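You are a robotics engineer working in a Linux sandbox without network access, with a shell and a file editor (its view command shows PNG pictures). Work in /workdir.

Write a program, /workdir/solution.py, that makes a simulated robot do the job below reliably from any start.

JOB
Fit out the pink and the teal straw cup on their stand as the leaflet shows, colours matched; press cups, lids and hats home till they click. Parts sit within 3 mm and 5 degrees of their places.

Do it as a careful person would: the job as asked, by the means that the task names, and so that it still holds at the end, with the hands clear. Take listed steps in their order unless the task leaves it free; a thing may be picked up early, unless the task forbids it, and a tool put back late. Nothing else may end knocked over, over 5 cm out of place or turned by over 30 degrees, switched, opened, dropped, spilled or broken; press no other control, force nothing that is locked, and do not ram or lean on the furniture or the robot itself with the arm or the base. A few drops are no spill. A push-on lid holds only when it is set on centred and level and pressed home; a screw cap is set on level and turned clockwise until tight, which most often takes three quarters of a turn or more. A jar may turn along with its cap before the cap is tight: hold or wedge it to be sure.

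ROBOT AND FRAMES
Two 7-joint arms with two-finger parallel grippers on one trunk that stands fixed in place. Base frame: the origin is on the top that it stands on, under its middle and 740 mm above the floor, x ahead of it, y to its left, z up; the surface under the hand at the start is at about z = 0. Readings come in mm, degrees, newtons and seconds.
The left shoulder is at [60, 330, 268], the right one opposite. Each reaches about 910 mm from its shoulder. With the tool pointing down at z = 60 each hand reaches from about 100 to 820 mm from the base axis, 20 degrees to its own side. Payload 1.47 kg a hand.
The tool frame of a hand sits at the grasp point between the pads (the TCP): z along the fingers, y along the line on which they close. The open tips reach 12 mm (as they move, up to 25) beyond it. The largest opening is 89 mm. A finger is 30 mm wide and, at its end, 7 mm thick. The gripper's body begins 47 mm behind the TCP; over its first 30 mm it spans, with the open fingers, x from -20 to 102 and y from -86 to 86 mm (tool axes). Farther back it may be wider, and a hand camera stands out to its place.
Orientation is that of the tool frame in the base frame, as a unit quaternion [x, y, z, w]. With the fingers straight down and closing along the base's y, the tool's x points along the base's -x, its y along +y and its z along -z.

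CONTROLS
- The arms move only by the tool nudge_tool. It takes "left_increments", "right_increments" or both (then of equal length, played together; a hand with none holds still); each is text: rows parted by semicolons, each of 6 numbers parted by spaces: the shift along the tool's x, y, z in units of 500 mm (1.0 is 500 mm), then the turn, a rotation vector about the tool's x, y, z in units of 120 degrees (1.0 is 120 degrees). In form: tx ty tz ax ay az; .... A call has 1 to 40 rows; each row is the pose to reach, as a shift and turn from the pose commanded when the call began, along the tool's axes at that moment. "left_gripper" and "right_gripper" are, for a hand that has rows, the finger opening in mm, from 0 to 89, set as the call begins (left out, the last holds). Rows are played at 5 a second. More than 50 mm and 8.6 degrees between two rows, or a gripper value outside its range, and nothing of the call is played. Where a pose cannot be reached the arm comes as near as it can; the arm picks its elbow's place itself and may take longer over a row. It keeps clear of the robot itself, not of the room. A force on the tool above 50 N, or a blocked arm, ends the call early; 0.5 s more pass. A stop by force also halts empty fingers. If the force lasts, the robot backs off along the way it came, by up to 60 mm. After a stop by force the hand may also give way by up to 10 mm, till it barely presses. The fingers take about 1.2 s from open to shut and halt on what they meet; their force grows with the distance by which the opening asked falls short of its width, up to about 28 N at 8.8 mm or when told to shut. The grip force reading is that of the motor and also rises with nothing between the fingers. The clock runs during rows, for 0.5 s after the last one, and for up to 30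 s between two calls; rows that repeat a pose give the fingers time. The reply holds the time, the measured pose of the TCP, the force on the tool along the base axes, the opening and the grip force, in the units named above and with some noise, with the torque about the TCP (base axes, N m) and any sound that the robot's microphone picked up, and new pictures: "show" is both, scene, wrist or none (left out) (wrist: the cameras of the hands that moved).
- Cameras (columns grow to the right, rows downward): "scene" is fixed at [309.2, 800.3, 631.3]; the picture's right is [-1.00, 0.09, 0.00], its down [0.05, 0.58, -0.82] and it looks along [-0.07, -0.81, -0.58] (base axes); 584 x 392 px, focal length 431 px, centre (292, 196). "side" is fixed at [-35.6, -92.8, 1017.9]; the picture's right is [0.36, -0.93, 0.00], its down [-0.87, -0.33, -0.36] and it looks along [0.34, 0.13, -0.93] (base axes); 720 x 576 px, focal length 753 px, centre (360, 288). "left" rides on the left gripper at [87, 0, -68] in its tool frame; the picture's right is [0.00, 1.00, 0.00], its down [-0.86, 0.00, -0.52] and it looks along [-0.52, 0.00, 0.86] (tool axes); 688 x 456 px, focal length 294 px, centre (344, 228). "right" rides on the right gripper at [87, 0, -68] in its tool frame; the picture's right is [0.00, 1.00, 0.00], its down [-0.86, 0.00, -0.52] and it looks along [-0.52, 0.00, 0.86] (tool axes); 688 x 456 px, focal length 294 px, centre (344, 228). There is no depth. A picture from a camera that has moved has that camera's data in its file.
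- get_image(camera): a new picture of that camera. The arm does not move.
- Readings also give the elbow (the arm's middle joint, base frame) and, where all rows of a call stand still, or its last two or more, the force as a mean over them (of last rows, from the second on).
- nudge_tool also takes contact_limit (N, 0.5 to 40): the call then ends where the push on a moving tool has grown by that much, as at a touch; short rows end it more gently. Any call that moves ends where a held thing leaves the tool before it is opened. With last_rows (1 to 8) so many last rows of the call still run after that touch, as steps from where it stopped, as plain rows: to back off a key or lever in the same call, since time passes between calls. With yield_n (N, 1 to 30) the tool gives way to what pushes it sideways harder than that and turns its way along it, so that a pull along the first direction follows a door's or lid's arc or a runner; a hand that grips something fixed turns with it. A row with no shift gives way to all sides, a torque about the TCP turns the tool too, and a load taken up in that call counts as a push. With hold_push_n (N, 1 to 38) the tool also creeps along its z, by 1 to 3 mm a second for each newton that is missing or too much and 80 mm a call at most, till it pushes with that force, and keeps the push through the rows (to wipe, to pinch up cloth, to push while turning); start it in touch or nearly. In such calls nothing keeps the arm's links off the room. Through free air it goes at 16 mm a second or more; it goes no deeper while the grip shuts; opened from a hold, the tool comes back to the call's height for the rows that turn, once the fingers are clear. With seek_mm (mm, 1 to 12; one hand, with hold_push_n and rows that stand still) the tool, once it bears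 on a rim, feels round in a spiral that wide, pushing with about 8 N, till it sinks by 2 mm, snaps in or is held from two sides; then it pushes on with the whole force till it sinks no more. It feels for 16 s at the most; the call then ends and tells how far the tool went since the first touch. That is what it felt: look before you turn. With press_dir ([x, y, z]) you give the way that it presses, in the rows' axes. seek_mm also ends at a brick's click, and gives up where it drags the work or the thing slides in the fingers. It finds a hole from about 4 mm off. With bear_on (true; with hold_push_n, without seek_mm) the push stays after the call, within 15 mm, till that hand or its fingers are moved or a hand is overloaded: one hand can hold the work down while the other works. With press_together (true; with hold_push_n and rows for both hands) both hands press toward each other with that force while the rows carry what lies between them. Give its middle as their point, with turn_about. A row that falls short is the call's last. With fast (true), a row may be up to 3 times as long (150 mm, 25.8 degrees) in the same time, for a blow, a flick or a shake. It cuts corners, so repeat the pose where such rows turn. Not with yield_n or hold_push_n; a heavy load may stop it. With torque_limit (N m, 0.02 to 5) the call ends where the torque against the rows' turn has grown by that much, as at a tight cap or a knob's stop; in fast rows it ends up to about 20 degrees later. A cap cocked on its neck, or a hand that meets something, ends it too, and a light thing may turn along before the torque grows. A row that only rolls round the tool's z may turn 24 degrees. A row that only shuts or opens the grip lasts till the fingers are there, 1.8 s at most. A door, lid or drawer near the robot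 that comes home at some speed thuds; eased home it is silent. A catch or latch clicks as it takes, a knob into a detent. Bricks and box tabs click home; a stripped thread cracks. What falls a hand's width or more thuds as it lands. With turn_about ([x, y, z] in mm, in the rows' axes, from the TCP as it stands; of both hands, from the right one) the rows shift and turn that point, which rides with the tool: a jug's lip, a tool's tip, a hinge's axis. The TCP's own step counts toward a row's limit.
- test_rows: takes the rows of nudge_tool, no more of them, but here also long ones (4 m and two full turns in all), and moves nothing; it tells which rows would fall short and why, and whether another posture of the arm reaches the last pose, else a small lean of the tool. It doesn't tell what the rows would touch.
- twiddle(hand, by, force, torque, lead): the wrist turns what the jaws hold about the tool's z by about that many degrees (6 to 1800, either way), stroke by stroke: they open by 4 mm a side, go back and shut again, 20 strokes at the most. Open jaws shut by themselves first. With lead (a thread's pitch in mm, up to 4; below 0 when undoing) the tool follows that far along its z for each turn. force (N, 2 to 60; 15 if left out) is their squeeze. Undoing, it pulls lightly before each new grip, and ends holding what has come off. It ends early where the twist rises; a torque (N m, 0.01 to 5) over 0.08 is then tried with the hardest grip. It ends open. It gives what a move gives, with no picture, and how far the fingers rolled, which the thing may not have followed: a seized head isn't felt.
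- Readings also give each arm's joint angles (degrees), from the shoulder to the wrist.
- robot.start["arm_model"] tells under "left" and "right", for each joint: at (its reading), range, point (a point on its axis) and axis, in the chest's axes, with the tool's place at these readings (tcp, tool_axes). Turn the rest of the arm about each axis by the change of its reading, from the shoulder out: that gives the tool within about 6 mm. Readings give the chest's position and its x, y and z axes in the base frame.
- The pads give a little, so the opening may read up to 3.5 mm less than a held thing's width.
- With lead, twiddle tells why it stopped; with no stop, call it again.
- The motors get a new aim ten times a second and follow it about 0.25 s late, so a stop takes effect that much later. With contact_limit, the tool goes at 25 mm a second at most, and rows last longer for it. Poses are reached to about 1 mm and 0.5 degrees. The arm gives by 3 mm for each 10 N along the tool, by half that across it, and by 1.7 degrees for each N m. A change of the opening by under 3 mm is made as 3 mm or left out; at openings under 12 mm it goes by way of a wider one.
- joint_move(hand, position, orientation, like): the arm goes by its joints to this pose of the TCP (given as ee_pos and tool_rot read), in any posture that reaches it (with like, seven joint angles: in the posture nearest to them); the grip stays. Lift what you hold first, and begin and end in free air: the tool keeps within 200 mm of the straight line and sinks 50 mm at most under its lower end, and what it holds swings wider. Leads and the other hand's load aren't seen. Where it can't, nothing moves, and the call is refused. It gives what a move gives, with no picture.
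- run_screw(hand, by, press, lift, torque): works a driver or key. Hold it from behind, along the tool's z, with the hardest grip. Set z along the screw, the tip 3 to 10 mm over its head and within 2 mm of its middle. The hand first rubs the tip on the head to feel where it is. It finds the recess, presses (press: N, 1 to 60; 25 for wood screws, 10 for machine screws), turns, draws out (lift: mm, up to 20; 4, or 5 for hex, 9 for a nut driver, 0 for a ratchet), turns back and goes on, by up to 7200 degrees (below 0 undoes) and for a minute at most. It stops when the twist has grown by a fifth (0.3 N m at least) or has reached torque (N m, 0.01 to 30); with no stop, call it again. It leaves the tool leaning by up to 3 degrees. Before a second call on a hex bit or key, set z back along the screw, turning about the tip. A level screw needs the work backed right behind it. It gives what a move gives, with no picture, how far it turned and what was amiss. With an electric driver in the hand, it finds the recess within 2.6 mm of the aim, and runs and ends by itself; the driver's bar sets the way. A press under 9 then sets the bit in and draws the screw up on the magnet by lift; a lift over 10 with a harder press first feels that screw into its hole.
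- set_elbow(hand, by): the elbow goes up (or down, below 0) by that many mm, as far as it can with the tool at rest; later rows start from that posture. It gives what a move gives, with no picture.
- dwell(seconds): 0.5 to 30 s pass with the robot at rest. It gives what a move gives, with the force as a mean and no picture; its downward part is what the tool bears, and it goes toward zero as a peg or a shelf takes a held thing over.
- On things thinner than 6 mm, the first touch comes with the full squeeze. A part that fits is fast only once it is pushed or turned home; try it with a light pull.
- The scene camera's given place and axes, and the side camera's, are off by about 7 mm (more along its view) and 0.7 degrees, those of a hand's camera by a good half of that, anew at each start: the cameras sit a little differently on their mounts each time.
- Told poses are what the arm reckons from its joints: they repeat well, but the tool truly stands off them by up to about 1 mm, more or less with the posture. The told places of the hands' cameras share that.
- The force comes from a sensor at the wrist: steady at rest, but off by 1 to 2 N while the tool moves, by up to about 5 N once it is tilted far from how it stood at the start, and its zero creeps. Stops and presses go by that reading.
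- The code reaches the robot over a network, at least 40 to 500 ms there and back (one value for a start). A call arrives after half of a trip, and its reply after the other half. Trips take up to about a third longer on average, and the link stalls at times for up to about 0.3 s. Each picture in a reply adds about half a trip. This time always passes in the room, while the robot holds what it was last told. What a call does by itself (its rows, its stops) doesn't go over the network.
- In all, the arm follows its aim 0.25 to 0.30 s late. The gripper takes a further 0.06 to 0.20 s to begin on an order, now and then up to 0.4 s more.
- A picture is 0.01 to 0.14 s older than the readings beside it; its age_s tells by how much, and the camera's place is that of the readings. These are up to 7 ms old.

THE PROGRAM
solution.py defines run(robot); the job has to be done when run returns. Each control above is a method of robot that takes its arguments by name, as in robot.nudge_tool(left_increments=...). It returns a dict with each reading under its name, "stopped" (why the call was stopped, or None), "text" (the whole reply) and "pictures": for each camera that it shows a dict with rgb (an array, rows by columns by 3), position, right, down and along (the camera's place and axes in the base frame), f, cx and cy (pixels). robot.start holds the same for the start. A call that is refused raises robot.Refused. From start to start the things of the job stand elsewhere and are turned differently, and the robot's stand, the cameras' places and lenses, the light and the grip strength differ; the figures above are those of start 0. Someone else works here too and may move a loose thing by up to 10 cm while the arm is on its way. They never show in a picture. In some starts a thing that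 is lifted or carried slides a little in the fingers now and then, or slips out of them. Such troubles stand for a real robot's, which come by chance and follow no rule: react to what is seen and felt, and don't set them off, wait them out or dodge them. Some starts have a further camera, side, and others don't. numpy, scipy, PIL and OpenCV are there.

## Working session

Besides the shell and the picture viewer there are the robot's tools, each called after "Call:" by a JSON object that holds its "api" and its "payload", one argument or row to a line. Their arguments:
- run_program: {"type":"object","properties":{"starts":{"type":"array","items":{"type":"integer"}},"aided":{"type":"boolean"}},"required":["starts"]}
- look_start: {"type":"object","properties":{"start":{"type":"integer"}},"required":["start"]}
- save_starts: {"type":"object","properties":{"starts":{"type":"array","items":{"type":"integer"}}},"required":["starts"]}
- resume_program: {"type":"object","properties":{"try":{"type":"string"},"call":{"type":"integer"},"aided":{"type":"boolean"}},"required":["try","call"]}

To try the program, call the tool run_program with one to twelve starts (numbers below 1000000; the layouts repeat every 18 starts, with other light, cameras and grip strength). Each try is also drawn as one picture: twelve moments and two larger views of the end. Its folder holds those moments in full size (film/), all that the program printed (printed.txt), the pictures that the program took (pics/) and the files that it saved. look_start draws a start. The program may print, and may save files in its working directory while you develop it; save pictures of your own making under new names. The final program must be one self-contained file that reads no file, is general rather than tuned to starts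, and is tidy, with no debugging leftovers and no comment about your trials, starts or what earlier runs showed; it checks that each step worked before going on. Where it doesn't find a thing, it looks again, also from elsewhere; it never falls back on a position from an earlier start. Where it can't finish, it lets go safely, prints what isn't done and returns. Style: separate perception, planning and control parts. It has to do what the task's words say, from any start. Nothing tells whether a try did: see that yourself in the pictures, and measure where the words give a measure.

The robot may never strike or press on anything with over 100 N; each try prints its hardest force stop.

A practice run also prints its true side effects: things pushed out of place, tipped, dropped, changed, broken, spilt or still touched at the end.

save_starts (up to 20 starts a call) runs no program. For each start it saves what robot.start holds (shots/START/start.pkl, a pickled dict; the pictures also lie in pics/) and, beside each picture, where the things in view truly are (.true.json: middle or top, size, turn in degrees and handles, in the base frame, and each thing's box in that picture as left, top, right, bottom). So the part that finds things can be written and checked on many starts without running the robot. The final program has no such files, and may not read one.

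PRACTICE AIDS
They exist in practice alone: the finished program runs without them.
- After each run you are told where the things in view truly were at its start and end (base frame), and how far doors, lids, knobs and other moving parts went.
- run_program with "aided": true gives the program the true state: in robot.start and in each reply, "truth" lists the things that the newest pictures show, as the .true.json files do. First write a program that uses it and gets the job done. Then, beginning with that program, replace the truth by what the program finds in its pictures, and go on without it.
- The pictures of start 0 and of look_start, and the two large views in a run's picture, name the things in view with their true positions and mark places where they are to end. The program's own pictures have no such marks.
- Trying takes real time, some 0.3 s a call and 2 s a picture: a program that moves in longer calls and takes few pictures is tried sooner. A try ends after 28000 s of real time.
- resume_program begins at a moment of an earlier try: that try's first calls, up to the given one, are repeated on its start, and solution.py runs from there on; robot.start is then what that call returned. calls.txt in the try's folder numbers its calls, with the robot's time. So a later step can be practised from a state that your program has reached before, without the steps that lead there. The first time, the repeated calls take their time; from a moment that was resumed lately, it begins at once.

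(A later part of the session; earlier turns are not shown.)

Call:
{"api": "run_program", "payload": {
  "starts": [200,201,202,203,204,205,206,207],
  "aided": true
}}

```text
start 200: the program ran to its end; ended at 1218 s after 630 calls; force stops 0; side effects: none; picture: runs/029_start200/film.png
truly, at the start (base frame, mm): white cup stand middle [345.0, -40.0, 13.0], turned -93.0 degrees; pink cup boot middle [224.0, -189.0, 20.0], turned 157.0 degrees; pink handle ring middle [413.0, -270.0, 40.0], turned -90.0 degrees; pink straw middle [418.0, -410.0, 91.0], turned -90.0 degrees; snowflake charm middle [238.0, -320.0, 21.0], turned -90.0 degrees; teal cup boot middle [207.0, 170.0, 21.0], turned -96.0 degrees; teal handle ring middle [379.0, 177.0, 40.0], turned -96.0 degrees; teal straw middle [398.0, 316.0, 91.0], turned -96.0 degrees; snowflake charm middle [210.0, 245.0, 21.0], turned -96.0 degrees; pink glitter cup middle [297.0, -391.0, 35.0], turned 136.0 degrees; pink cup lid middle [323.0, -290.0, 17.0], turned -90.0 degrees; pink straw hat middle [175.0, -371.0, 7.0], turned -65.0 degrees; teal glitter cup middle [239.0, 326.0, 35.0], turned 108.0 degrees; teal cup lid middle [291.0, 206.0, 17.0], turned -96.0 degrees; teal straw hat middle [257.0, 152.0, 15.0], turned 174.0 degrees; leaflet middle [590.0, -176.0, 133.0], turned -83.0 degrees
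truly, at the end (base frame, mm): white cup stand middle [345.0, -40.0, 13.0], turned -93.0 degrees; pink cup boot middle [348.0, 27.0, 29.0], turned 132.0 degrees; pink handle ring middle [348.0, 27.0, 100.0], turned -92.0 degrees; pink straw middle [347.0, 26.0, 113.0], turned 23.0 degrees; snowflake charm middle [420.0, -80.0, 4.0], turned -47.0 degrees; teal cup boot middle [342.0, -109.0, 29.0], turned -54.0 degrees; teal handle ring middle [343.0, -108.0, 100.0], turned 88.0 degrees; teal straw middle [342.0, -109.0, 113.0], turned -144.0 degrees; snowflake charm middle [210.0, 245.0, 21.0], turned -96.0 degrees; pink glitter cup middle [348.0, 27.0, 78.0], turned -179.0 degrees; pink cup lid middle [348.0, 27.0, 136.0], turned 88.0 degrees; pink straw hat middle [175.0, -371.0, 7.0], turned -65.0 degrees; teal glitter cup middle [342.0, -109.0, 78.0], turned -156.0 degrees; teal cup lid middle [342.0, -109.0, 136.0], turned -53.0 degrees; teal straw hat middle [257.0, 152.0, 15.0], turned 174.0 degrees; pink parts board middle [328.0, -320.0, 32.0], turned -90.0 degrees
[(np.str_('cup'), np.str_('hover'), 0.6632824852145733), (np.str_('charm'), np.str_('mid'), 0.6871025383953668), (np.str_('handles'), np.str_('high'), 0.7829444777918293)]
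Stopped: no way to take the charm. Not done: pink charm, teal charm, pink hat, teal hat.

start 201: the program ran to its end; ended at 1046 s after 436 calls; force stops 0; side effects: none; picture: runs/029_start201/film.png
truly, at the start (base frame, mm): white cup stand middle [289.0, 3.0, 13.0], turned 173.0 degrees; pink cup boot middle [243.0, -195.0, 21.0], turned -90.0 degrees; pink handle ring middle [413.0, -220.0, 40.0], turned -90.0 degrees; pink straw middle [418.0, -360.0, 91.0], turned -90.0 degrees; snowflake charm middle [238.0, -270.0, 21.0], turned -90.0 degrees; teal cup boot middle [225.0, 256.0, 21.0], turned -103.0 degrees; teal handle ring middle [320.0, 180.0, 31.0], turned -17.0 degrees; teal straw middle [434.0, 376.0, 91.0], turned -103.0 degrees; snowflake charm middle [238.0, 330.0, 21.0], turned -103.0 degrees; pink glitter cup middle [329.0, -304.0, 35.0], turned -8.0 degrees; pink cup lid middle [329.0, -218.0, 17.0], turned 11.0 degrees; pink straw hat middle [238.0, -345.0, 22.0], turned -90.0 degrees; teal glitter cup middle [322.0, 364.0, 35.0], turned -47.0 degrees; teal cup lid middle [314.0, 281.0, 17.0], turned -103.0 degrees; teal straw hat middle [374.0, 283.0, 15.0], turned -162.0 degrees; leaflet middle [592.0, -103.0, 133.0], turned -84.0 degrees
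truly, at the end (base frame, mm): white cup stand middle [289.0, 3.0, 13.0], turned 173.0 degrees; pink cup boot middle [357.0, -5.0, 29.0], turned -81.0 degrees; pink handle ring middle [335.0, -320.0, 37.0], turned -154.0 degrees; pink straw middle [418.0, -360.0, 91.0], turned -90.0 degrees; snowflake charm middle [238.0, -270.0, 21.0], turned -90.0 degrees; teal cup boot middle [222.0, 11.0, 29.0], turned -140.0 degrees; teal handle ring middle [320.0, 180.0, 31.0], turned -17.0 degrees; teal straw middle [434.0, 376.0, 91.0], turned -103.0 degrees; snowflake charm middle [238.0, 330.0, 21.0], turned -103.0 degrees; pink glitter cup middle [357.0, -5.0, 78.0], turned -136.0 degrees; pink cup lid middle [329.0, -218.0, 17.0], turned 11.0 degrees; pink straw hat middle [238.0, -345.0, 22.0], turned -90.0 degrees; teal glitter cup middle [222.0, 11.0, 78.0], turned 65.0 degrees; teal cup lid middle [314.0, 281.0, 17.0], turned -103.0 degrees; teal straw hat middle [374.0, 283.0, 15.0], turned -162.0 degrees; pink parts board middle [328.0, -270.0, 32.0], turned -90.0 degrees
[(np.str_('lid'), np.str_('high'), 0.13421402652521808), (np.str_('straw'), np.str_('mid'), 0.4823308479117898), (np.str_('handles'), np.str_('mid'), 0.8062241713292707)]
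Stopped: slipped out (practice). Not done: pink handles, teal handles, pink lid, teal lid, pink straw, teal straw, pink charm, teal charm, pink hat, teal hat.

start 202: the program ran to its end; ended at 1465 s after 670 calls; force stops 0; side effects: none; picture: runs/029_start202/film.png
truly, at the start (base frame, mm): white cup stand middle [286.0, 5.0, 13.0], turned 104.0 degrees; pink cup boot middle [428.0, -166.0, 21.0], turned -73.0 degrees; pink handle ring middle [435.0, -255.0, 21.0], turned -174.0 degrees; pink straw middle [418.0, -360.0, 91.0], turned -90.0 degrees; snowflake charm middle [238.0, -270.0, 21.0], turned -90.0 degrees; teal cup boot middle [244.0, 204.0, 21.0], turned -90.0 degrees; teal handle ring middle [414.0, 229.0, 40.0], turned -90.0 degrees; teal straw middle [419.0, 369.0, 91.0], turned -90.0 degrees; snowflake charm middle [239.0, 279.0, 21.0], turned -90.0 degrees; pink glitter cup middle [333.0, -345.0, 66.0], turned -90.0 degrees; pink cup lid middle [326.0, -274.0, 17.0], turned -90.0 degrees; pink straw hat middle [269.0, -327.0, 15.0], turned -103.0 degrees; teal glitter cup middle [358.0, 356.0, 35.0], turned -108.0 degrees; teal cup lid middle [324.0, 249.0, 17.0], turned -90.0 degrees; teal straw hat middle [239.0, 354.0, 22.0], turned -90.0 degrees; pink parts board middle [328.0, -270.0, 32.0], turned -90.0 degrees
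truly, at the end (base frame, mm): white cup stand middle [286.0, 5.0, 13.0], turned 104.0 degrees; pink cup boot middle [303.0, -62.0, 29.0], turned -51.0 degrees; pink handle ring middle [424.0, 58.0, 29.0], turned -135.0 degrees; pink straw middle [418.0, -357.0, 91.0], turned -90.0 degrees; snowflake charm middle [238.0, -270.0, 21.0], turned -90.0 degrees; teal cup boot middle [268.0, 70.0, 29.0], turned -54.0 degrees; teal handle ring middle [415.0, 229.0, 40.0], turned -90.0 degrees; teal straw middle [420.0, 369.0, 91.0], turned -90.0 degrees; snowflake charm middle [240.0, 279.0, 21.0], turned -90.0 degrees; pink glitter cup middle [303.0, -62.0, 78.0], turned -52.0 degrees; pink cup lid middle [326.0, -274.0, 17.0], turned -90.0 degrees; pink straw hat middle [269.0, -327.0, 15.0], turned -103.0 degrees; teal glitter cup middle [268.0, 70.0, 78.0], turned 4.0 degrees; teal cup lid middle [325.0, 249.0, 17.0], turned -90.0 degrees; teal straw hat middle [240.0, 354.0, 22.0], turned -90.0 degrees; pink parts board middle [328.0, -270.0, 32.0], turned -90.0 degrees
[(np.str_('charm'), np.str_('mid'), 0.3188035158684259), (np.str_('handles'), np.str_('mid'), 0.7637551562266868), (np.str_('cup'), np.str_('high'), 0.9229609349562994)]
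Stopped: the handles has moved. Not done: pink handles, teal handles, pink lid, teal lid, pink straw, teal straw, pink charm, teal charm, pink hat, teal hat.

start 203: the program ran to its end; ended at 1619 s after 802 calls; force stops 0; side effects: none; picture: runs/029_start203/film.png
truly, at the start (base frame, mm): white cup stand middle [378.0, 102.0, 13.0], turned -92.0 degrees; pink cup boot middle [228.0, -106.0, 21.0], turned 24.0 degrees; pink handle ring middle [410.0, -162.0, 40.0], turned -96.0 degrees; pink straw middle [401.0, -302.0, 91.0], turned -96.0 degrees; snowflake charm middle [231.0, -195.0, 21.0], turned -96.0 degrees; teal cup boot middle [217.0, 454.0, 21.0], turned 32.0 degrees; teal handle ring middle [415.0, 332.0, 40.0], turned -89.0 degrees; teal straw middle [418.0, 472.0, 91.0], turned -89.0 degrees; snowflake charm middle [239.0, 380.0, 21.0], turned -89.0 degrees; pink glitter cup middle [308.0, -250.0, 35.0], turned -179.0 degrees; pink cup lid middle [337.0, -162.0, 17.0], turned 176.0 degrees; pink straw hat middle [207.0, -237.0, 16.0], turned -11.0 degrees; teal glitter cup middle [305.0, 397.0, 35.0], turned 179.0 degrees; teal cup lid middle [244.0, 269.0, 17.0], turned -83.0 degrees; teal straw hat middle [412.0, 430.0, 15.0], turned 4.0 degrees; leaflet middle [602.0, 48.0, 133.0], turned -90.0 degrees
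truly, at the end (base frame, mm): white cup stand middle [378.0, 102.0, 13.0], turned -92.0 degrees; pink cup boot middle [382.0, 170.0, 29.0], turned -70.0 degrees; pink handle ring middle [382.0, 170.0, 100.0], turned 88.0 degrees; pink straw middle [382.0, 170.0, 113.0], turned -25.0 degrees; snowflake charm middle [382.0, 170.0, 149.0], turned -154.0 degrees; teal cup boot middle [376.0, 34.0, 29.0], turned -15.0 degrees; teal handle ring middle [376.0, 35.0, 100.0], turned -93.0 degrees; teal straw middle [377.0, 37.0, 112.0], turned -150.0 degrees; snowflake charm middle [375.0, 33.0, 149.0], turned 87.0 degrees; pink glitter cup middle [382.0, 170.0, 78.0], turned 178.0 degrees; pink cup lid middle [382.0, 170.0, 136.0], turned -141.0 degrees; pink straw hat middle [382.0, 170.0, 199.0], turned -39.0 degrees; teal glitter cup middle [376.0, 34.0, 78.0], turned 54.0 degrees; teal cup lid middle [376.0, 34.0, 136.0], turned 155.0 degrees; teal straw hat middle [371.0, 28.0, 199.0], turned 102.0 degrees; teal parts board middle [329.0, 381.0, 32.0], turned -89.0 degrees
[(np.str_('hat'), np.str_('high'), 0.12895032968071762), (np.str_('cup'), np.str_('hover'), 0.9418642533454665), (np.str_('boot'), np.str_('high'), 0.915206869850577)]
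Stopped: the hat was not found. Not done: teal hat.

start 204: the program ran to its end; ended at 1028 s after 594 calls; force stops 0; side effects: none; picture: runs/029_start204/film.png
truly, at the start (base frame, mm): white cup stand middle [327.0, -56.0, 13.0], turned 176.0 degrees; pink cup boot middle [243.0, -195.0, 21.0], turned -90.0 degrees; pink handle ring middle [413.0, -220.0, 40.0], turned -90.0 degrees; pink straw middle [418.0, -360.0, 91.0], turned -90.0 degrees; snowflake charm middle [238.0, -270.0, 21.0], turned -90.0 degrees; teal cup boot middle [258.0, 152.0, 20.0], turned -54.0 degrees; teal handle ring middle [378.0, 161.0, 31.0], turned 17.0 degrees; teal straw middle [383.0, 385.0, 91.0], turned -85.0 degrees; snowflake charm middle [211.0, 280.0, 21.0], turned -85.0 degrees; pink glitter cup middle [333.0, -345.0, 66.0], turned -90.0 degrees; pink cup lid middle [332.0, -219.0, 17.0], turned 119.0 degrees; pink straw hat middle [400.0, -317.0, 16.0], turned 106.0 degrees; teal glitter cup middle [287.0, 335.0, 35.0], turned -69.0 degrees; teal cup lid middle [299.0, 257.0, 17.0], turned -85.0 degrees; teal straw hat middle [397.0, 331.0, 15.0], turned 23.0 degrees; pink parts board middle [328.0, -270.0, 32.0], turned -90.0 degrees
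truly, at the end (base frame, mm): white cup stand middle [327.0, -56.0, 13.0], turned 176.0 degrees; pink cup boot middle [395.0, -61.0, 29.0], turned -108.0 degrees; pink handle ring middle [395.0, -62.0, 100.0], turned -4.0 degrees; pink straw middle [394.0, -62.0, 113.0], turned -18.0 degrees; snowflake charm middle [238.0, -270.0, 21.0], turned -90.0 degrees; teal cup boot middle [259.0, -51.0, 29.0], turned -64.0 degrees; teal handle ring middle [259.0, -51.0, 100.0], turned -5.0 degrees; teal straw middle [383.0, 385.0, 91.0], turned -85.0 degrees; snowflake charm middle [211.0, 280.0, 21.0], turned -85.0 degrees; pink glitter cup middle [395.0, -61.0, 78.0], turned -35.0 degrees; pink cup lid middle [395.0, -61.0, 136.0], turned 160.0 degrees; pink straw hat middle [402.0, -316.0, 15.0], turned 58.0 degrees; teal glitter cup middle [259.0, -51.0, 78.0], turned -145.0 degrees; teal cup lid middle [259.0, -51.0, 136.0], turned -106.0 degrees; teal straw hat middle [397.0, 331.0, 15.0], turned 23.0 degrees; pink parts board middle [328.0, -270.0, 32.0], turned -90.0 degrees
[(np.str_('boot'), np.str_('high'), 0.01664859001841068), (np.str_('straw'), np.str_('hover'), 0.5128512073105012), (np.str_('cup'), np.str_('mid'), 0.4930222824804983)]
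Stopped: the straw was not found. Not done: pink straw, teal straw, pink charm, teal charm, pink hat, teal hat.

start 205: the program ran to its end; ended at 1937 s after 991 calls; force stops 0; side effects: none; picture: runs/029_start205/film.png
truly, at the start (base frame, mm): white cup stand middle [231.0, 37.0, 13.0], turned -161.0 degrees; pink cup boot middle [183.0, -136.0, 21.0], turned 11.0 degrees; pink handle ring middle [376.0, -170.0, 40.0], turned -89.0 degrees; pink straw middle [383.0, -310.0, 91.0], turned -89.0 degrees; snowflake charm middle [202.0, -222.0, 21.0], turned -89.0 degrees; teal cup boot middle [193.0, 255.0, 21.0], turned -90.0 degrees; teal handle ring middle [363.0, 280.0, 40.0], turned -90.0 degrees; teal straw middle [368.0, 420.0, 91.0], turned -90.0 degrees; snowflake charm middle [188.0, 330.0, 21.0], turned -90.0 degrees; pink glitter cup middle [297.0, -296.0, 66.0], turned -89.0 degrees; pink cup lid middle [286.0, -191.0, 17.0], turned -89.0 degrees; pink straw hat middle [242.0, -274.0, 16.0], turned 91.0 degrees; teal glitter cup middle [279.0, 378.0, 35.0], turned -54.0 degrees; teal cup lid middle [273.0, 300.0, 17.0], turned -90.0 degrees; teal straw hat middle [144.0, 406.0, 7.0], turned 138.0 degrees; leaflet middle [553.0, -3.0, 133.0], turned -88.0 degrees
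truly, at the end (base frame, mm): white cup stand middle [231.0, 37.0, 13.0], turned -161.0 degrees; pink cup boot middle [296.0, 59.0, 29.0], turned -15.0 degrees; pink handle ring middle [296.0, 60.0, 100.0], turned 20.0 degrees; pink straw middle [296.0, 59.0, 113.0], turned -12.0 degrees; snowflake charm middle [296.0, 58.0, 157.0], turned -100.0 degrees; teal cup boot middle [167.0, 15.0, 29.0], turned 10.0 degrees; teal handle ring middle [167.0, 15.0, 100.0], turned -160.0 degrees; teal straw middle [167.0, 15.0, 113.0], turned -176.0 degrees; snowflake charm middle [188.0, 330.0, 21.0], turned -90.0 degrees; pink glitter cup middle [296.0, 59.0, 78.0], turned -25.0 degrees; pink cup lid middle [296.0, 59.0, 144.0], turned 175.0 degrees; pink straw hat middle [240.0, -274.0, 15.0], turned 139.0 degrees; teal glitter cup middle [167.0, 15.0, 78.0], turned 8.0 degrees; teal cup lid middle [167.0, 15.0, 136.0], turned -174.0 degrees; teal straw hat middle [144.0, 406.0, 7.0], turned 138.0 degrees; pink parts board middle [292.0, -221.0, 32.0], turned -89.0 degrees
[(np.str_('boot'), np.str_('mid'), 0.4342153784931828), (np.str_('handles'), np.str_('hover'), 0.9642108584478155), (np.str_('lid'), np.str_('mid'), 0.8470881267866543)]
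No click was heard from the pink lid.
Stopped: the charm does not sit right. Not done: pink charm, teal charm, pink hat, teal hat.

start 206: the program ran to its end; ended at 222 s after 86 calls; force stops 0; side effects: none; picture: runs/029_start206/film.png
truly, at the start (base frame, mm): white cup stand middle [286.0, -16.0, 13.0], turned 176.0 degrees; pink cup boot middle [209.0, -252.0, 21.0], turned -89.0 degrees; pink handle ring middle [380.0, -274.0, 40.0], turned -89.0 degrees; pink straw middle [387.0, -414.0, 91.0], turned -89.0 degrees; snowflake charm middle [205.0, -327.0, 21.0], turned -89.0 degrees; teal cup boot middle [196.0, 132.0, 20.0], turned 29.0 degrees; teal handle ring middle [413.0, 180.0, 40.0], turned -90.0 degrees; teal straw middle [418.0, 320.0, 91.0], turned -90.0 degrees; snowflake charm middle [238.0, 230.0, 21.0], turned -90.0 degrees; pink glitter cup middle [293.0, -363.0, 35.0], turned -42.0 degrees; pink cup lid middle [288.0, -244.0, 17.0], turned -14.0 degrees; pink straw hat middle [223.0, -379.0, 16.0], turned 141.0 degrees; teal glitter cup middle [360.0, 305.0, 35.0], turned 168.0 degrees; teal cup lid middle [323.0, 200.0, 17.0], turned -90.0 degrees; teal straw hat middle [215.0, 312.0, 15.0], turned 60.0 degrees; leaflet middle [605.0, 28.0, 133.0], turned -87.0 degrees
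truly, at the end (base frame, mm): white cup stand middle [286.0, -16.0, 13.0], turned 176.0 degrees; pink cup boot middle [354.0, -21.0, 29.0], turned -83.0 degrees; pink handle ring middle [380.0, -274.0, 40.0], turned -89.0 degrees; pink straw middle [387.0, -414.0, 91.0], turned -89.0 degrees; snowflake charm middle [205.0, -327.0, 21.0], turned -89.0 degrees; teal cup boot middle [196.0, 132.0, 20.0], turned 29.0 degrees; teal handle ring middle [413.0, 180.0, 40.0], turned -90.0 degrees; teal straw middle [418.0, 320.0, 91.0], turned -90.0 degrees; snowflake charm middle [238.0, 230.0, 21.0], turned -90.0 degrees; pink glitter cup middle [325.0, -332.0, 35.0], turned 45.0 degrees; pink cup lid middle [288.0, -244.0, 17.0], turned -14.0 degrees; pink straw hat middle [222.0, -381.0, 15.0], turned -172.0 degrees; teal glitter cup middle [360.0, 305.0, 35.0], turned 168.0 degrees; teal cup lid middle [323.0, 200.0, 17.0], turned -90.0 degrees; teal straw hat middle [215.0, 312.0, 15.0], turned 60.0 degrees; pink parts board middle [295.0, -326.0, 32.0], turned -89.0 degrees
[(np.str_('handles'), np.str_('hover'), 0.8219255271169349), (np.str_('straw'), np.str_('high'), 0.6003312311146329), (np.str_('boot'), np.str_('hover'), 0.39549410084820835)]
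Stopped: no way to take the boot. Not done: pink boot, teal boot, pink cup, teal cup, pink handles, teal handles, pink lid, teal lid, pink straw, teal straw, pink charm, teal charm, pink hat, teal hat.

start 207: the program ran to its end; ended at 1375 s after 756 calls; force stops 0; side effects: none; picture: runs/029_start207/film.png
truly, at the start (base frame, mm): white cup stand middle [361.0, 59.0, 13.0], turned 91.0 degrees; pink cup boot middle [254.0, -141.0, 21.0], turned -92.0 degrees; pink handle ring middle [423.0, -171.0, 40.0], turned -92.0 degrees; pink straw middle [424.0, -311.0, 91.0], turned -92.0 degrees; snowflake charm middle [247.0, -216.0, 21.0], turned -92.0 degrees; teal cup boot middle [345.0, 335.0, 21.0], turned 179.0 degrees; teal handle ring middle [420.0, 280.0, 40.0], turned -94.0 degrees; teal straw middle [434.0, 420.0, 91.0], turned -94.0 degrees; snowflake charm middle [249.0, 341.0, 21.0], turned -94.0 degrees; pink glitter cup middle [340.0, -293.0, 66.0], turned -92.0 degrees; pink cup lid middle [339.0, -162.0, 17.0], turned 75.0 degrees; pink straw hat middle [319.0, -234.0, 16.0], turned 60.0 degrees; teal glitter cup middle [348.0, 410.0, 66.0], turned -94.0 degrees; teal cup lid middle [323.0, 237.0, 17.0], turned 166.0 degrees; teal straw hat middle [211.0, 236.0, 15.0], turned 164.0 degrees; pink parts board middle [337.0, -218.0, 32.0], turned -92.0 degrees
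truly, at the end (base frame, mm): white cup stand middle [361.0, 59.0, 13.0], turned 91.0 degrees; pink cup boot middle [363.0, -10.0, 29.0], turned -135.0 degrees; pink handle ring middle [362.0, -10.0, 100.0], turned -88.0 degrees; pink straw middle [362.0, -10.0, 113.0], turned -44.0 degrees; snowflake charm middle [362.0, -10.0, 149.0], turned 32.0 degrees; teal cup boot middle [360.0, 127.0, 29.0], turned -179.0 degrees; teal handle ring middle [360.0, 126.0, 100.0], turned -87.0 degrees; teal straw middle [360.0, 127.0, 113.0], turned -138.0 degrees; snowflake charm middle [359.0, 127.0, 149.0], turned -152.0 degrees; pink glitter cup middle [363.0, -10.0, 78.0], turned -17.0 degrees; pink cup lid middle [363.0, -10.0, 136.0], turned 107.0 degrees; pink straw hat middle [321.0, -235.0, 15.0], turned 12.0 degrees; teal glitter cup middle [360.0, 127.0, 78.0], turned -137.0 degrees; teal cup lid middle [360.0, 127.0, 136.0], turned 120.0 degrees; teal straw hat middle [211.0, 236.0, 15.0], turned 164.0 degrees; pink parts board middle [337.0, -218.0, 32.0], turned -92.0 degrees
[(np.str_('lid'), np.str_('hover'), 0.9043886205861794), (np.str_('charm'), np.str_('hover'), 0.5493956515932511), (np.str_('handles'), np.str_('hover'), 0.36268585831654976)]
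Stopped: the charm was not found. Not done: teal charm, pink hat, teal hat.
```

```bash
cd /workdir && for s in 200 201 202 203; do echo "== $s"; grep -E 'TROUBLE|DROP|REGRASP|search|strays|END|EXC' runs/029_start$s/dev.txt | tail -n +3| cut -c1-150 | awk '!seen[$2$3$4$5$6$7$8]++ || /DROP|TROUBLE/' | head -26; done
```

```text
== 200
#121 search [('cup', 6)] <cupp [297.5, -354.2, 33.8] t88.6 h-92>
#121 TROUBLE Mishap('the cup is not where it was')
#154 PRACTICE DROP <cupp [348.1, 27.7, 117.3] t0.6 h-17>
#157 TROUBLE Mishap('slipped out (practice)')
#180 TROUBLE Mishap('the cup and its place are not as expected')
#362 PRACTICE DROP <handlest [341.2, -107.7, 175.4] t0.4 h-93>
#365 TROUBLE Mishap('slipped out (practice)')
#394 search [('handles', 7)]
#394 strays <handlest [341.7, -109.2, 99.8] t0.7 h95>
#594 PRACTICE DROP <charm [364.0, -110.9, 247.2] t8.4 h30>
#597 TROUBLE Mishap('slipped out (practice)')
#629 search [('charm', None)] <charm [420.1, -80.7, 4.8] t0.3 h13>
#629 strays
#630 TROUBLE NoWay('no way to take the charm')
#630 TROUBLE NoWay('no way to take the charm')
#630 TROUBLE NoWay('no way to take the charm')
#630 TROUBLE NoWay('no way to take the charm')
#630 TROUBLE NoWay('no way to take the charm')
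#630 TROUBLE NoWay('no way to take the charm')
#630 TROUBLE NoWay('no way to take the charm')
#630 END cpu 425
== 201
#120 search [('cup', 6)] <cupp [322.2, -349.0, 33.7] t89.5 h80>
#120 TROUBLE Mishap('the cup is not where it was')
#247 PRACTICE DROP <handlesp [380.0, -44.6, 193.7] t1.5 h158>
#250 TROUBLE Mishap('slipped out (practice)')
#280 search [('handles', 6)] <handlesp [401.8, -97.9, 30.5] t179.4 h176>
#280 strays
#281 === GRASP <handlesp [401.8, -97.9, 30.5] t180.0 h176> REGRASP cost 5.7 w57.71267336965258 open76 lean 8/172 grip [3.8, 0.0, -31.8] cpu 300
#302 === GRASP <handlesp [335.0, -320.0, 36.8] t179.2 h26> REGRASP cost 4.3 w57.7129414435513 open76 lean 8/173 grip [4.6, 0.0, -31.9] cpu 378
#324 === GRASP <handlesp [335.0, -320.0, 36.6] t179.7 h26> REGRASP cost 4.5 w57.71028284631143 open76 lean 8/172 grip [4.1, 0.1, -31.8] cpu 464
#346 === GRASP <handlesp [335.0, -320.0, 36.6] t179.8 h26> REGRASP cost 4.6 w57.711666431331594 open76 lean 8/172 grip [4.0, 0.1, -31.9] cpu 553
#368 === GRASP <handlesp [335.0, -320.0, 36.5] t179.8 h26> REGRASP cost 4.6 w57.7130364494916 open76 lean 8/172 grip [4.0, 0.0, -31.8] cpu 636
#390 === GRASP <handlesp [335.0, -320.0, 36.6] t179.6 h26> REGRASP cost 4.5 w57.71272034584882 open76 lean 8/172 grip [4.1, -0.0, -31.8] cpu 720
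#436 END cpu 814
== 202
#51 TROUBLE Mishap('the boot and its place are not as expected')
#66 TROUBLE Mishap('the boot and its place are not as expected')
#169 PRACTICE DROP <cupp [303.3, -60.4, 207.7] t0.2 h45>
#172 TROUBLE Mishap('slipped out (practice)')
#203 search [('cup', 6)] <cupp [305.5, -52.5, 63.7] t3.8 h-2>
#203 strays
#211 TROUBLE Mishap('the cup has moved')
#218 TROUBLE Mishap('the cup has moved')
#290 TROUBLE Mishap('the cup slipped out of the fingers')
#322 search [('cup', 7)] <cupt [361.6, 353.9, 33.9] t89.1 h-36>
#416 TROUBLE Mishap('the cup does not go in')
#487 PRACTICE DROP <handlesp [326.5, -83.3, 181.2] t14.9 h83>
#490 TROUBLE Mishap('slipped out (practice)')
#521 search [('handles', 6)] <handlesp [366.1, -125.3, 34.8] t170.0 h172>
#522 === GRASP <handlesp [366.1, -125.3, 34.8] t170.0 h172> REGRASP cost 7.1 w58.59687389782207 open77 lean 22/151 grip [-12.8, -7.6, -26.0] cpu 305
#545 === GRASP <handlesp [425.0, 60.0, 33.1] t169.7 h-129> REGRASP cost 3.0 w58.550217326467106 open77 lean 0/170 grip [-2.5, -8.9, -35.3] cpu 387
#552 TROUBLE Mishap('the handles has moved')
#554 === GRASP <handlesp [428.8, 56.7, 31.5] t180.0 h-130> REGRASP cost 4.0 w57.64657457518234 open76 lean 0/180 grip [-0.0, 0.0, -32.2] cpu 496
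#576 === GRASP <handlesp [425.0, 60.0, 28.8] t179.2 h-130> REGRASP cost 4.2 w57.699451716619876 open76 lean 0/179 grip [0.7, 0.1, -32.3] cpu 594
#599 === GRASP <handlesp [425.0, 60.0, 29.0] t179.0 h-130> REGRASP cost 4.2 w57.700229011961255 open76 lean 0/179 grip [0.9, -0.0, -32.3] cpu 696
#622 === GRASP <handlesp [425.0, 60.0, 29.2] t178.5 h-135> REGRASP cost 4.0 w57.60272019902533 open76 lean 0/179 grip [1.3, -0.1, -32.3] cpu 791
#646 === GRASP <handlesp [425.0, 60.0, 29.9] t177.0 h-135> REGRASP cost 3.7 w57.60267837042096 open76 lean 0/177 grip [2.7, -0.1, -33.2] cpu 874
#670 END cpu 879
== 203
#41 PRACTICE DROP <bootp [381.3, 170.1, 163.2] t0.3 h-92>
#44 TROUBLE Mishap('slipped out (practice)')
#74 search [('boot', 6)]
#74 strays <bootp [380.9, 169.9, 28.8] t0.6 h5>
#158 TROUBLE Mishap('the cup has moved')
#240 PRACTICE DROP <cupt [378.9, 34.8, 117.5] t0.7 h-137>
#243 TROUBLE Mishap('slipped out (practice)')
#446 TROUBLE Mishap('the straw has moved')
#650 PRACTICE DROP <hatt [374.9, 33.9, 227.2] t0.5 h-122>
#653 TROUBLE Mishap('slipped out (practice)')
#686 TROUBLE Mishap('the hat slipped out of the fingers')
#717 search [('hat', 7)]
#717 strays
#802 END cpu 472
```

```bash
cd /workdir && for s in 204 205 206 207; do echo "== $s"; grep -E 'TROUBLE|DROP|REGRASP|search|strays|END|EXC' runs/029_start$s/dev.txt | tail -n +3| cut -c1-150 | awk '!seen[$2$3$4$5$6$7$8]++ || /DROP|TROUBLE/' | head -30; done
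```

```text
== 204
#80 PRACTICE DROP <boott [257.9, -51.4, 163.1] t0.2 h-109>
#83 TROUBLE Mishap('slipped out (practice)')
#116 search [('boot', 7)]
#116 strays <boott [259.0, -51.5, 29.1] t0.5 h1>
#221 PRACTICE DROP <cupt [268.8, 73.8, 224.5] t70.7 h-166>
#224 TROUBLE Mishap('slipped out (practice)')
#253 search [('cup', 7)] <cupt [268.1, 52.3, 58.3] t0.4 h-5>
#253 strays
#476 PRACTICE DROP <strawp [394.0, -59.9, 246.1] t0.7 h56>
#479 TROUBLE Mishap('slipped out (practice)')
#512 search [('straw', 6)]
#594 END cpu 268
== 205
#77 PRACTICE DROP <boott [198.8, 125.6, 161.7] t3.2 h18>
#80 TROUBLE Mishap('slipped out (practice)')
#112 search [('boot', 7), ('cup', 7)] <boott [197.9, 163.7, 13.0] t0.6 h-10> <cupt [270.4, 365.9, 32.7] t89.6 h53>
#112 strays
#213 TROUBLE Mishap('the cup has moved')
#306 TROUBLE Mishap('the cup does not go in')
#411 PRACTICE DROP <handlest [168.9, 14.7, 137.2] t0.4 h19>
#414 TROUBLE Mishap('slipped out (practice)')
#446 search [('handles', 7)]
#446 strays <handlest [167.7, 14.2, 100.4] t0.3 h20>
#496 PRACTICE DROP <lidp [309.9, 12.3, 164.3] t2.9 h4>
#499 TROUBLE Mishap('slipped out (practice)')
#531 search [('lid', 6)] <lidp [322.3, -17.7, 11.2] t16.3 h6>
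#748 TROUBLE Mishap('the charm does not sit right')
#785 TROUBLE Mishap('the charm does not sit right')
#820 TROUBLE Mishap('the charm does not sit right')
#854 TROUBLE Mishap('the charm does not sit right')
#888 TROUBLE Mishap('the charm does not sit right')
#922 TROUBLE Mishap('the charm does not sit right')
#955 TROUBLE Mishap('the charm does not sit right')
#988 TROUBLE Mishap('the charm does not sit right')
#991 END cpu 443
== 206
#49 PRACTICE DROP <bootp [353.4, -21.3, 55.5] t0.3 h11>
#52 TROUBLE Mishap('slipped out (practice)')
#85 search [('boot', 6), ('cup', 6)] <cupp [325.6, -332.4, 34.8] t89.1 h45> <bootp [316.7, -323.0, 14.6] t178.2 h-7>
#85 strays
#86 TROUBLE NoWay('no way to take the boot')
#86 TROUBLE NoWay('no way to take the boot')
#86 TROUBLE NoWay('no way to take the boot')
#86 TROUBLE NoWay('no way to take the boot')
#86 TROUBLE NoWay('no way to take the boot')
#86 TROUBLE NoWay('no way to take the boot')
#86 TROUBLE NoWay('no way to take the boot')
#86 END cpu 170
== 207
#239 TROUBLE Mishap('the handles does not sit right')
#303 PRACTICE DROP <handlest [360.8, 126.1, 136.0] t0.2 h91>
#306 TROUBLE Mishap('slipped out (practice)')
#340 search [('handles', 7)]
#340 strays <handlest [361.0, 126.1, 99.9] t0.4 h92>
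#436 PRACTICE DROP <lidt [361.0, 125.3, 163.0] t0.6 h-44>
#439 TROUBLE Mishap('slipped out (practice)')
#468 search [('lid', 7)]
#468 strays <lidt [360.8, 125.6, 137.9] t0.1 h-2>
#638 PRACTICE DROP <charm [360.9, 126.1, 217.6] t0.1 h-28>
#641 TROUBLE Mishap('slipped out (practice)')
#674 search [('charm', None)]
#674 strays
#756 END cpu 380
```

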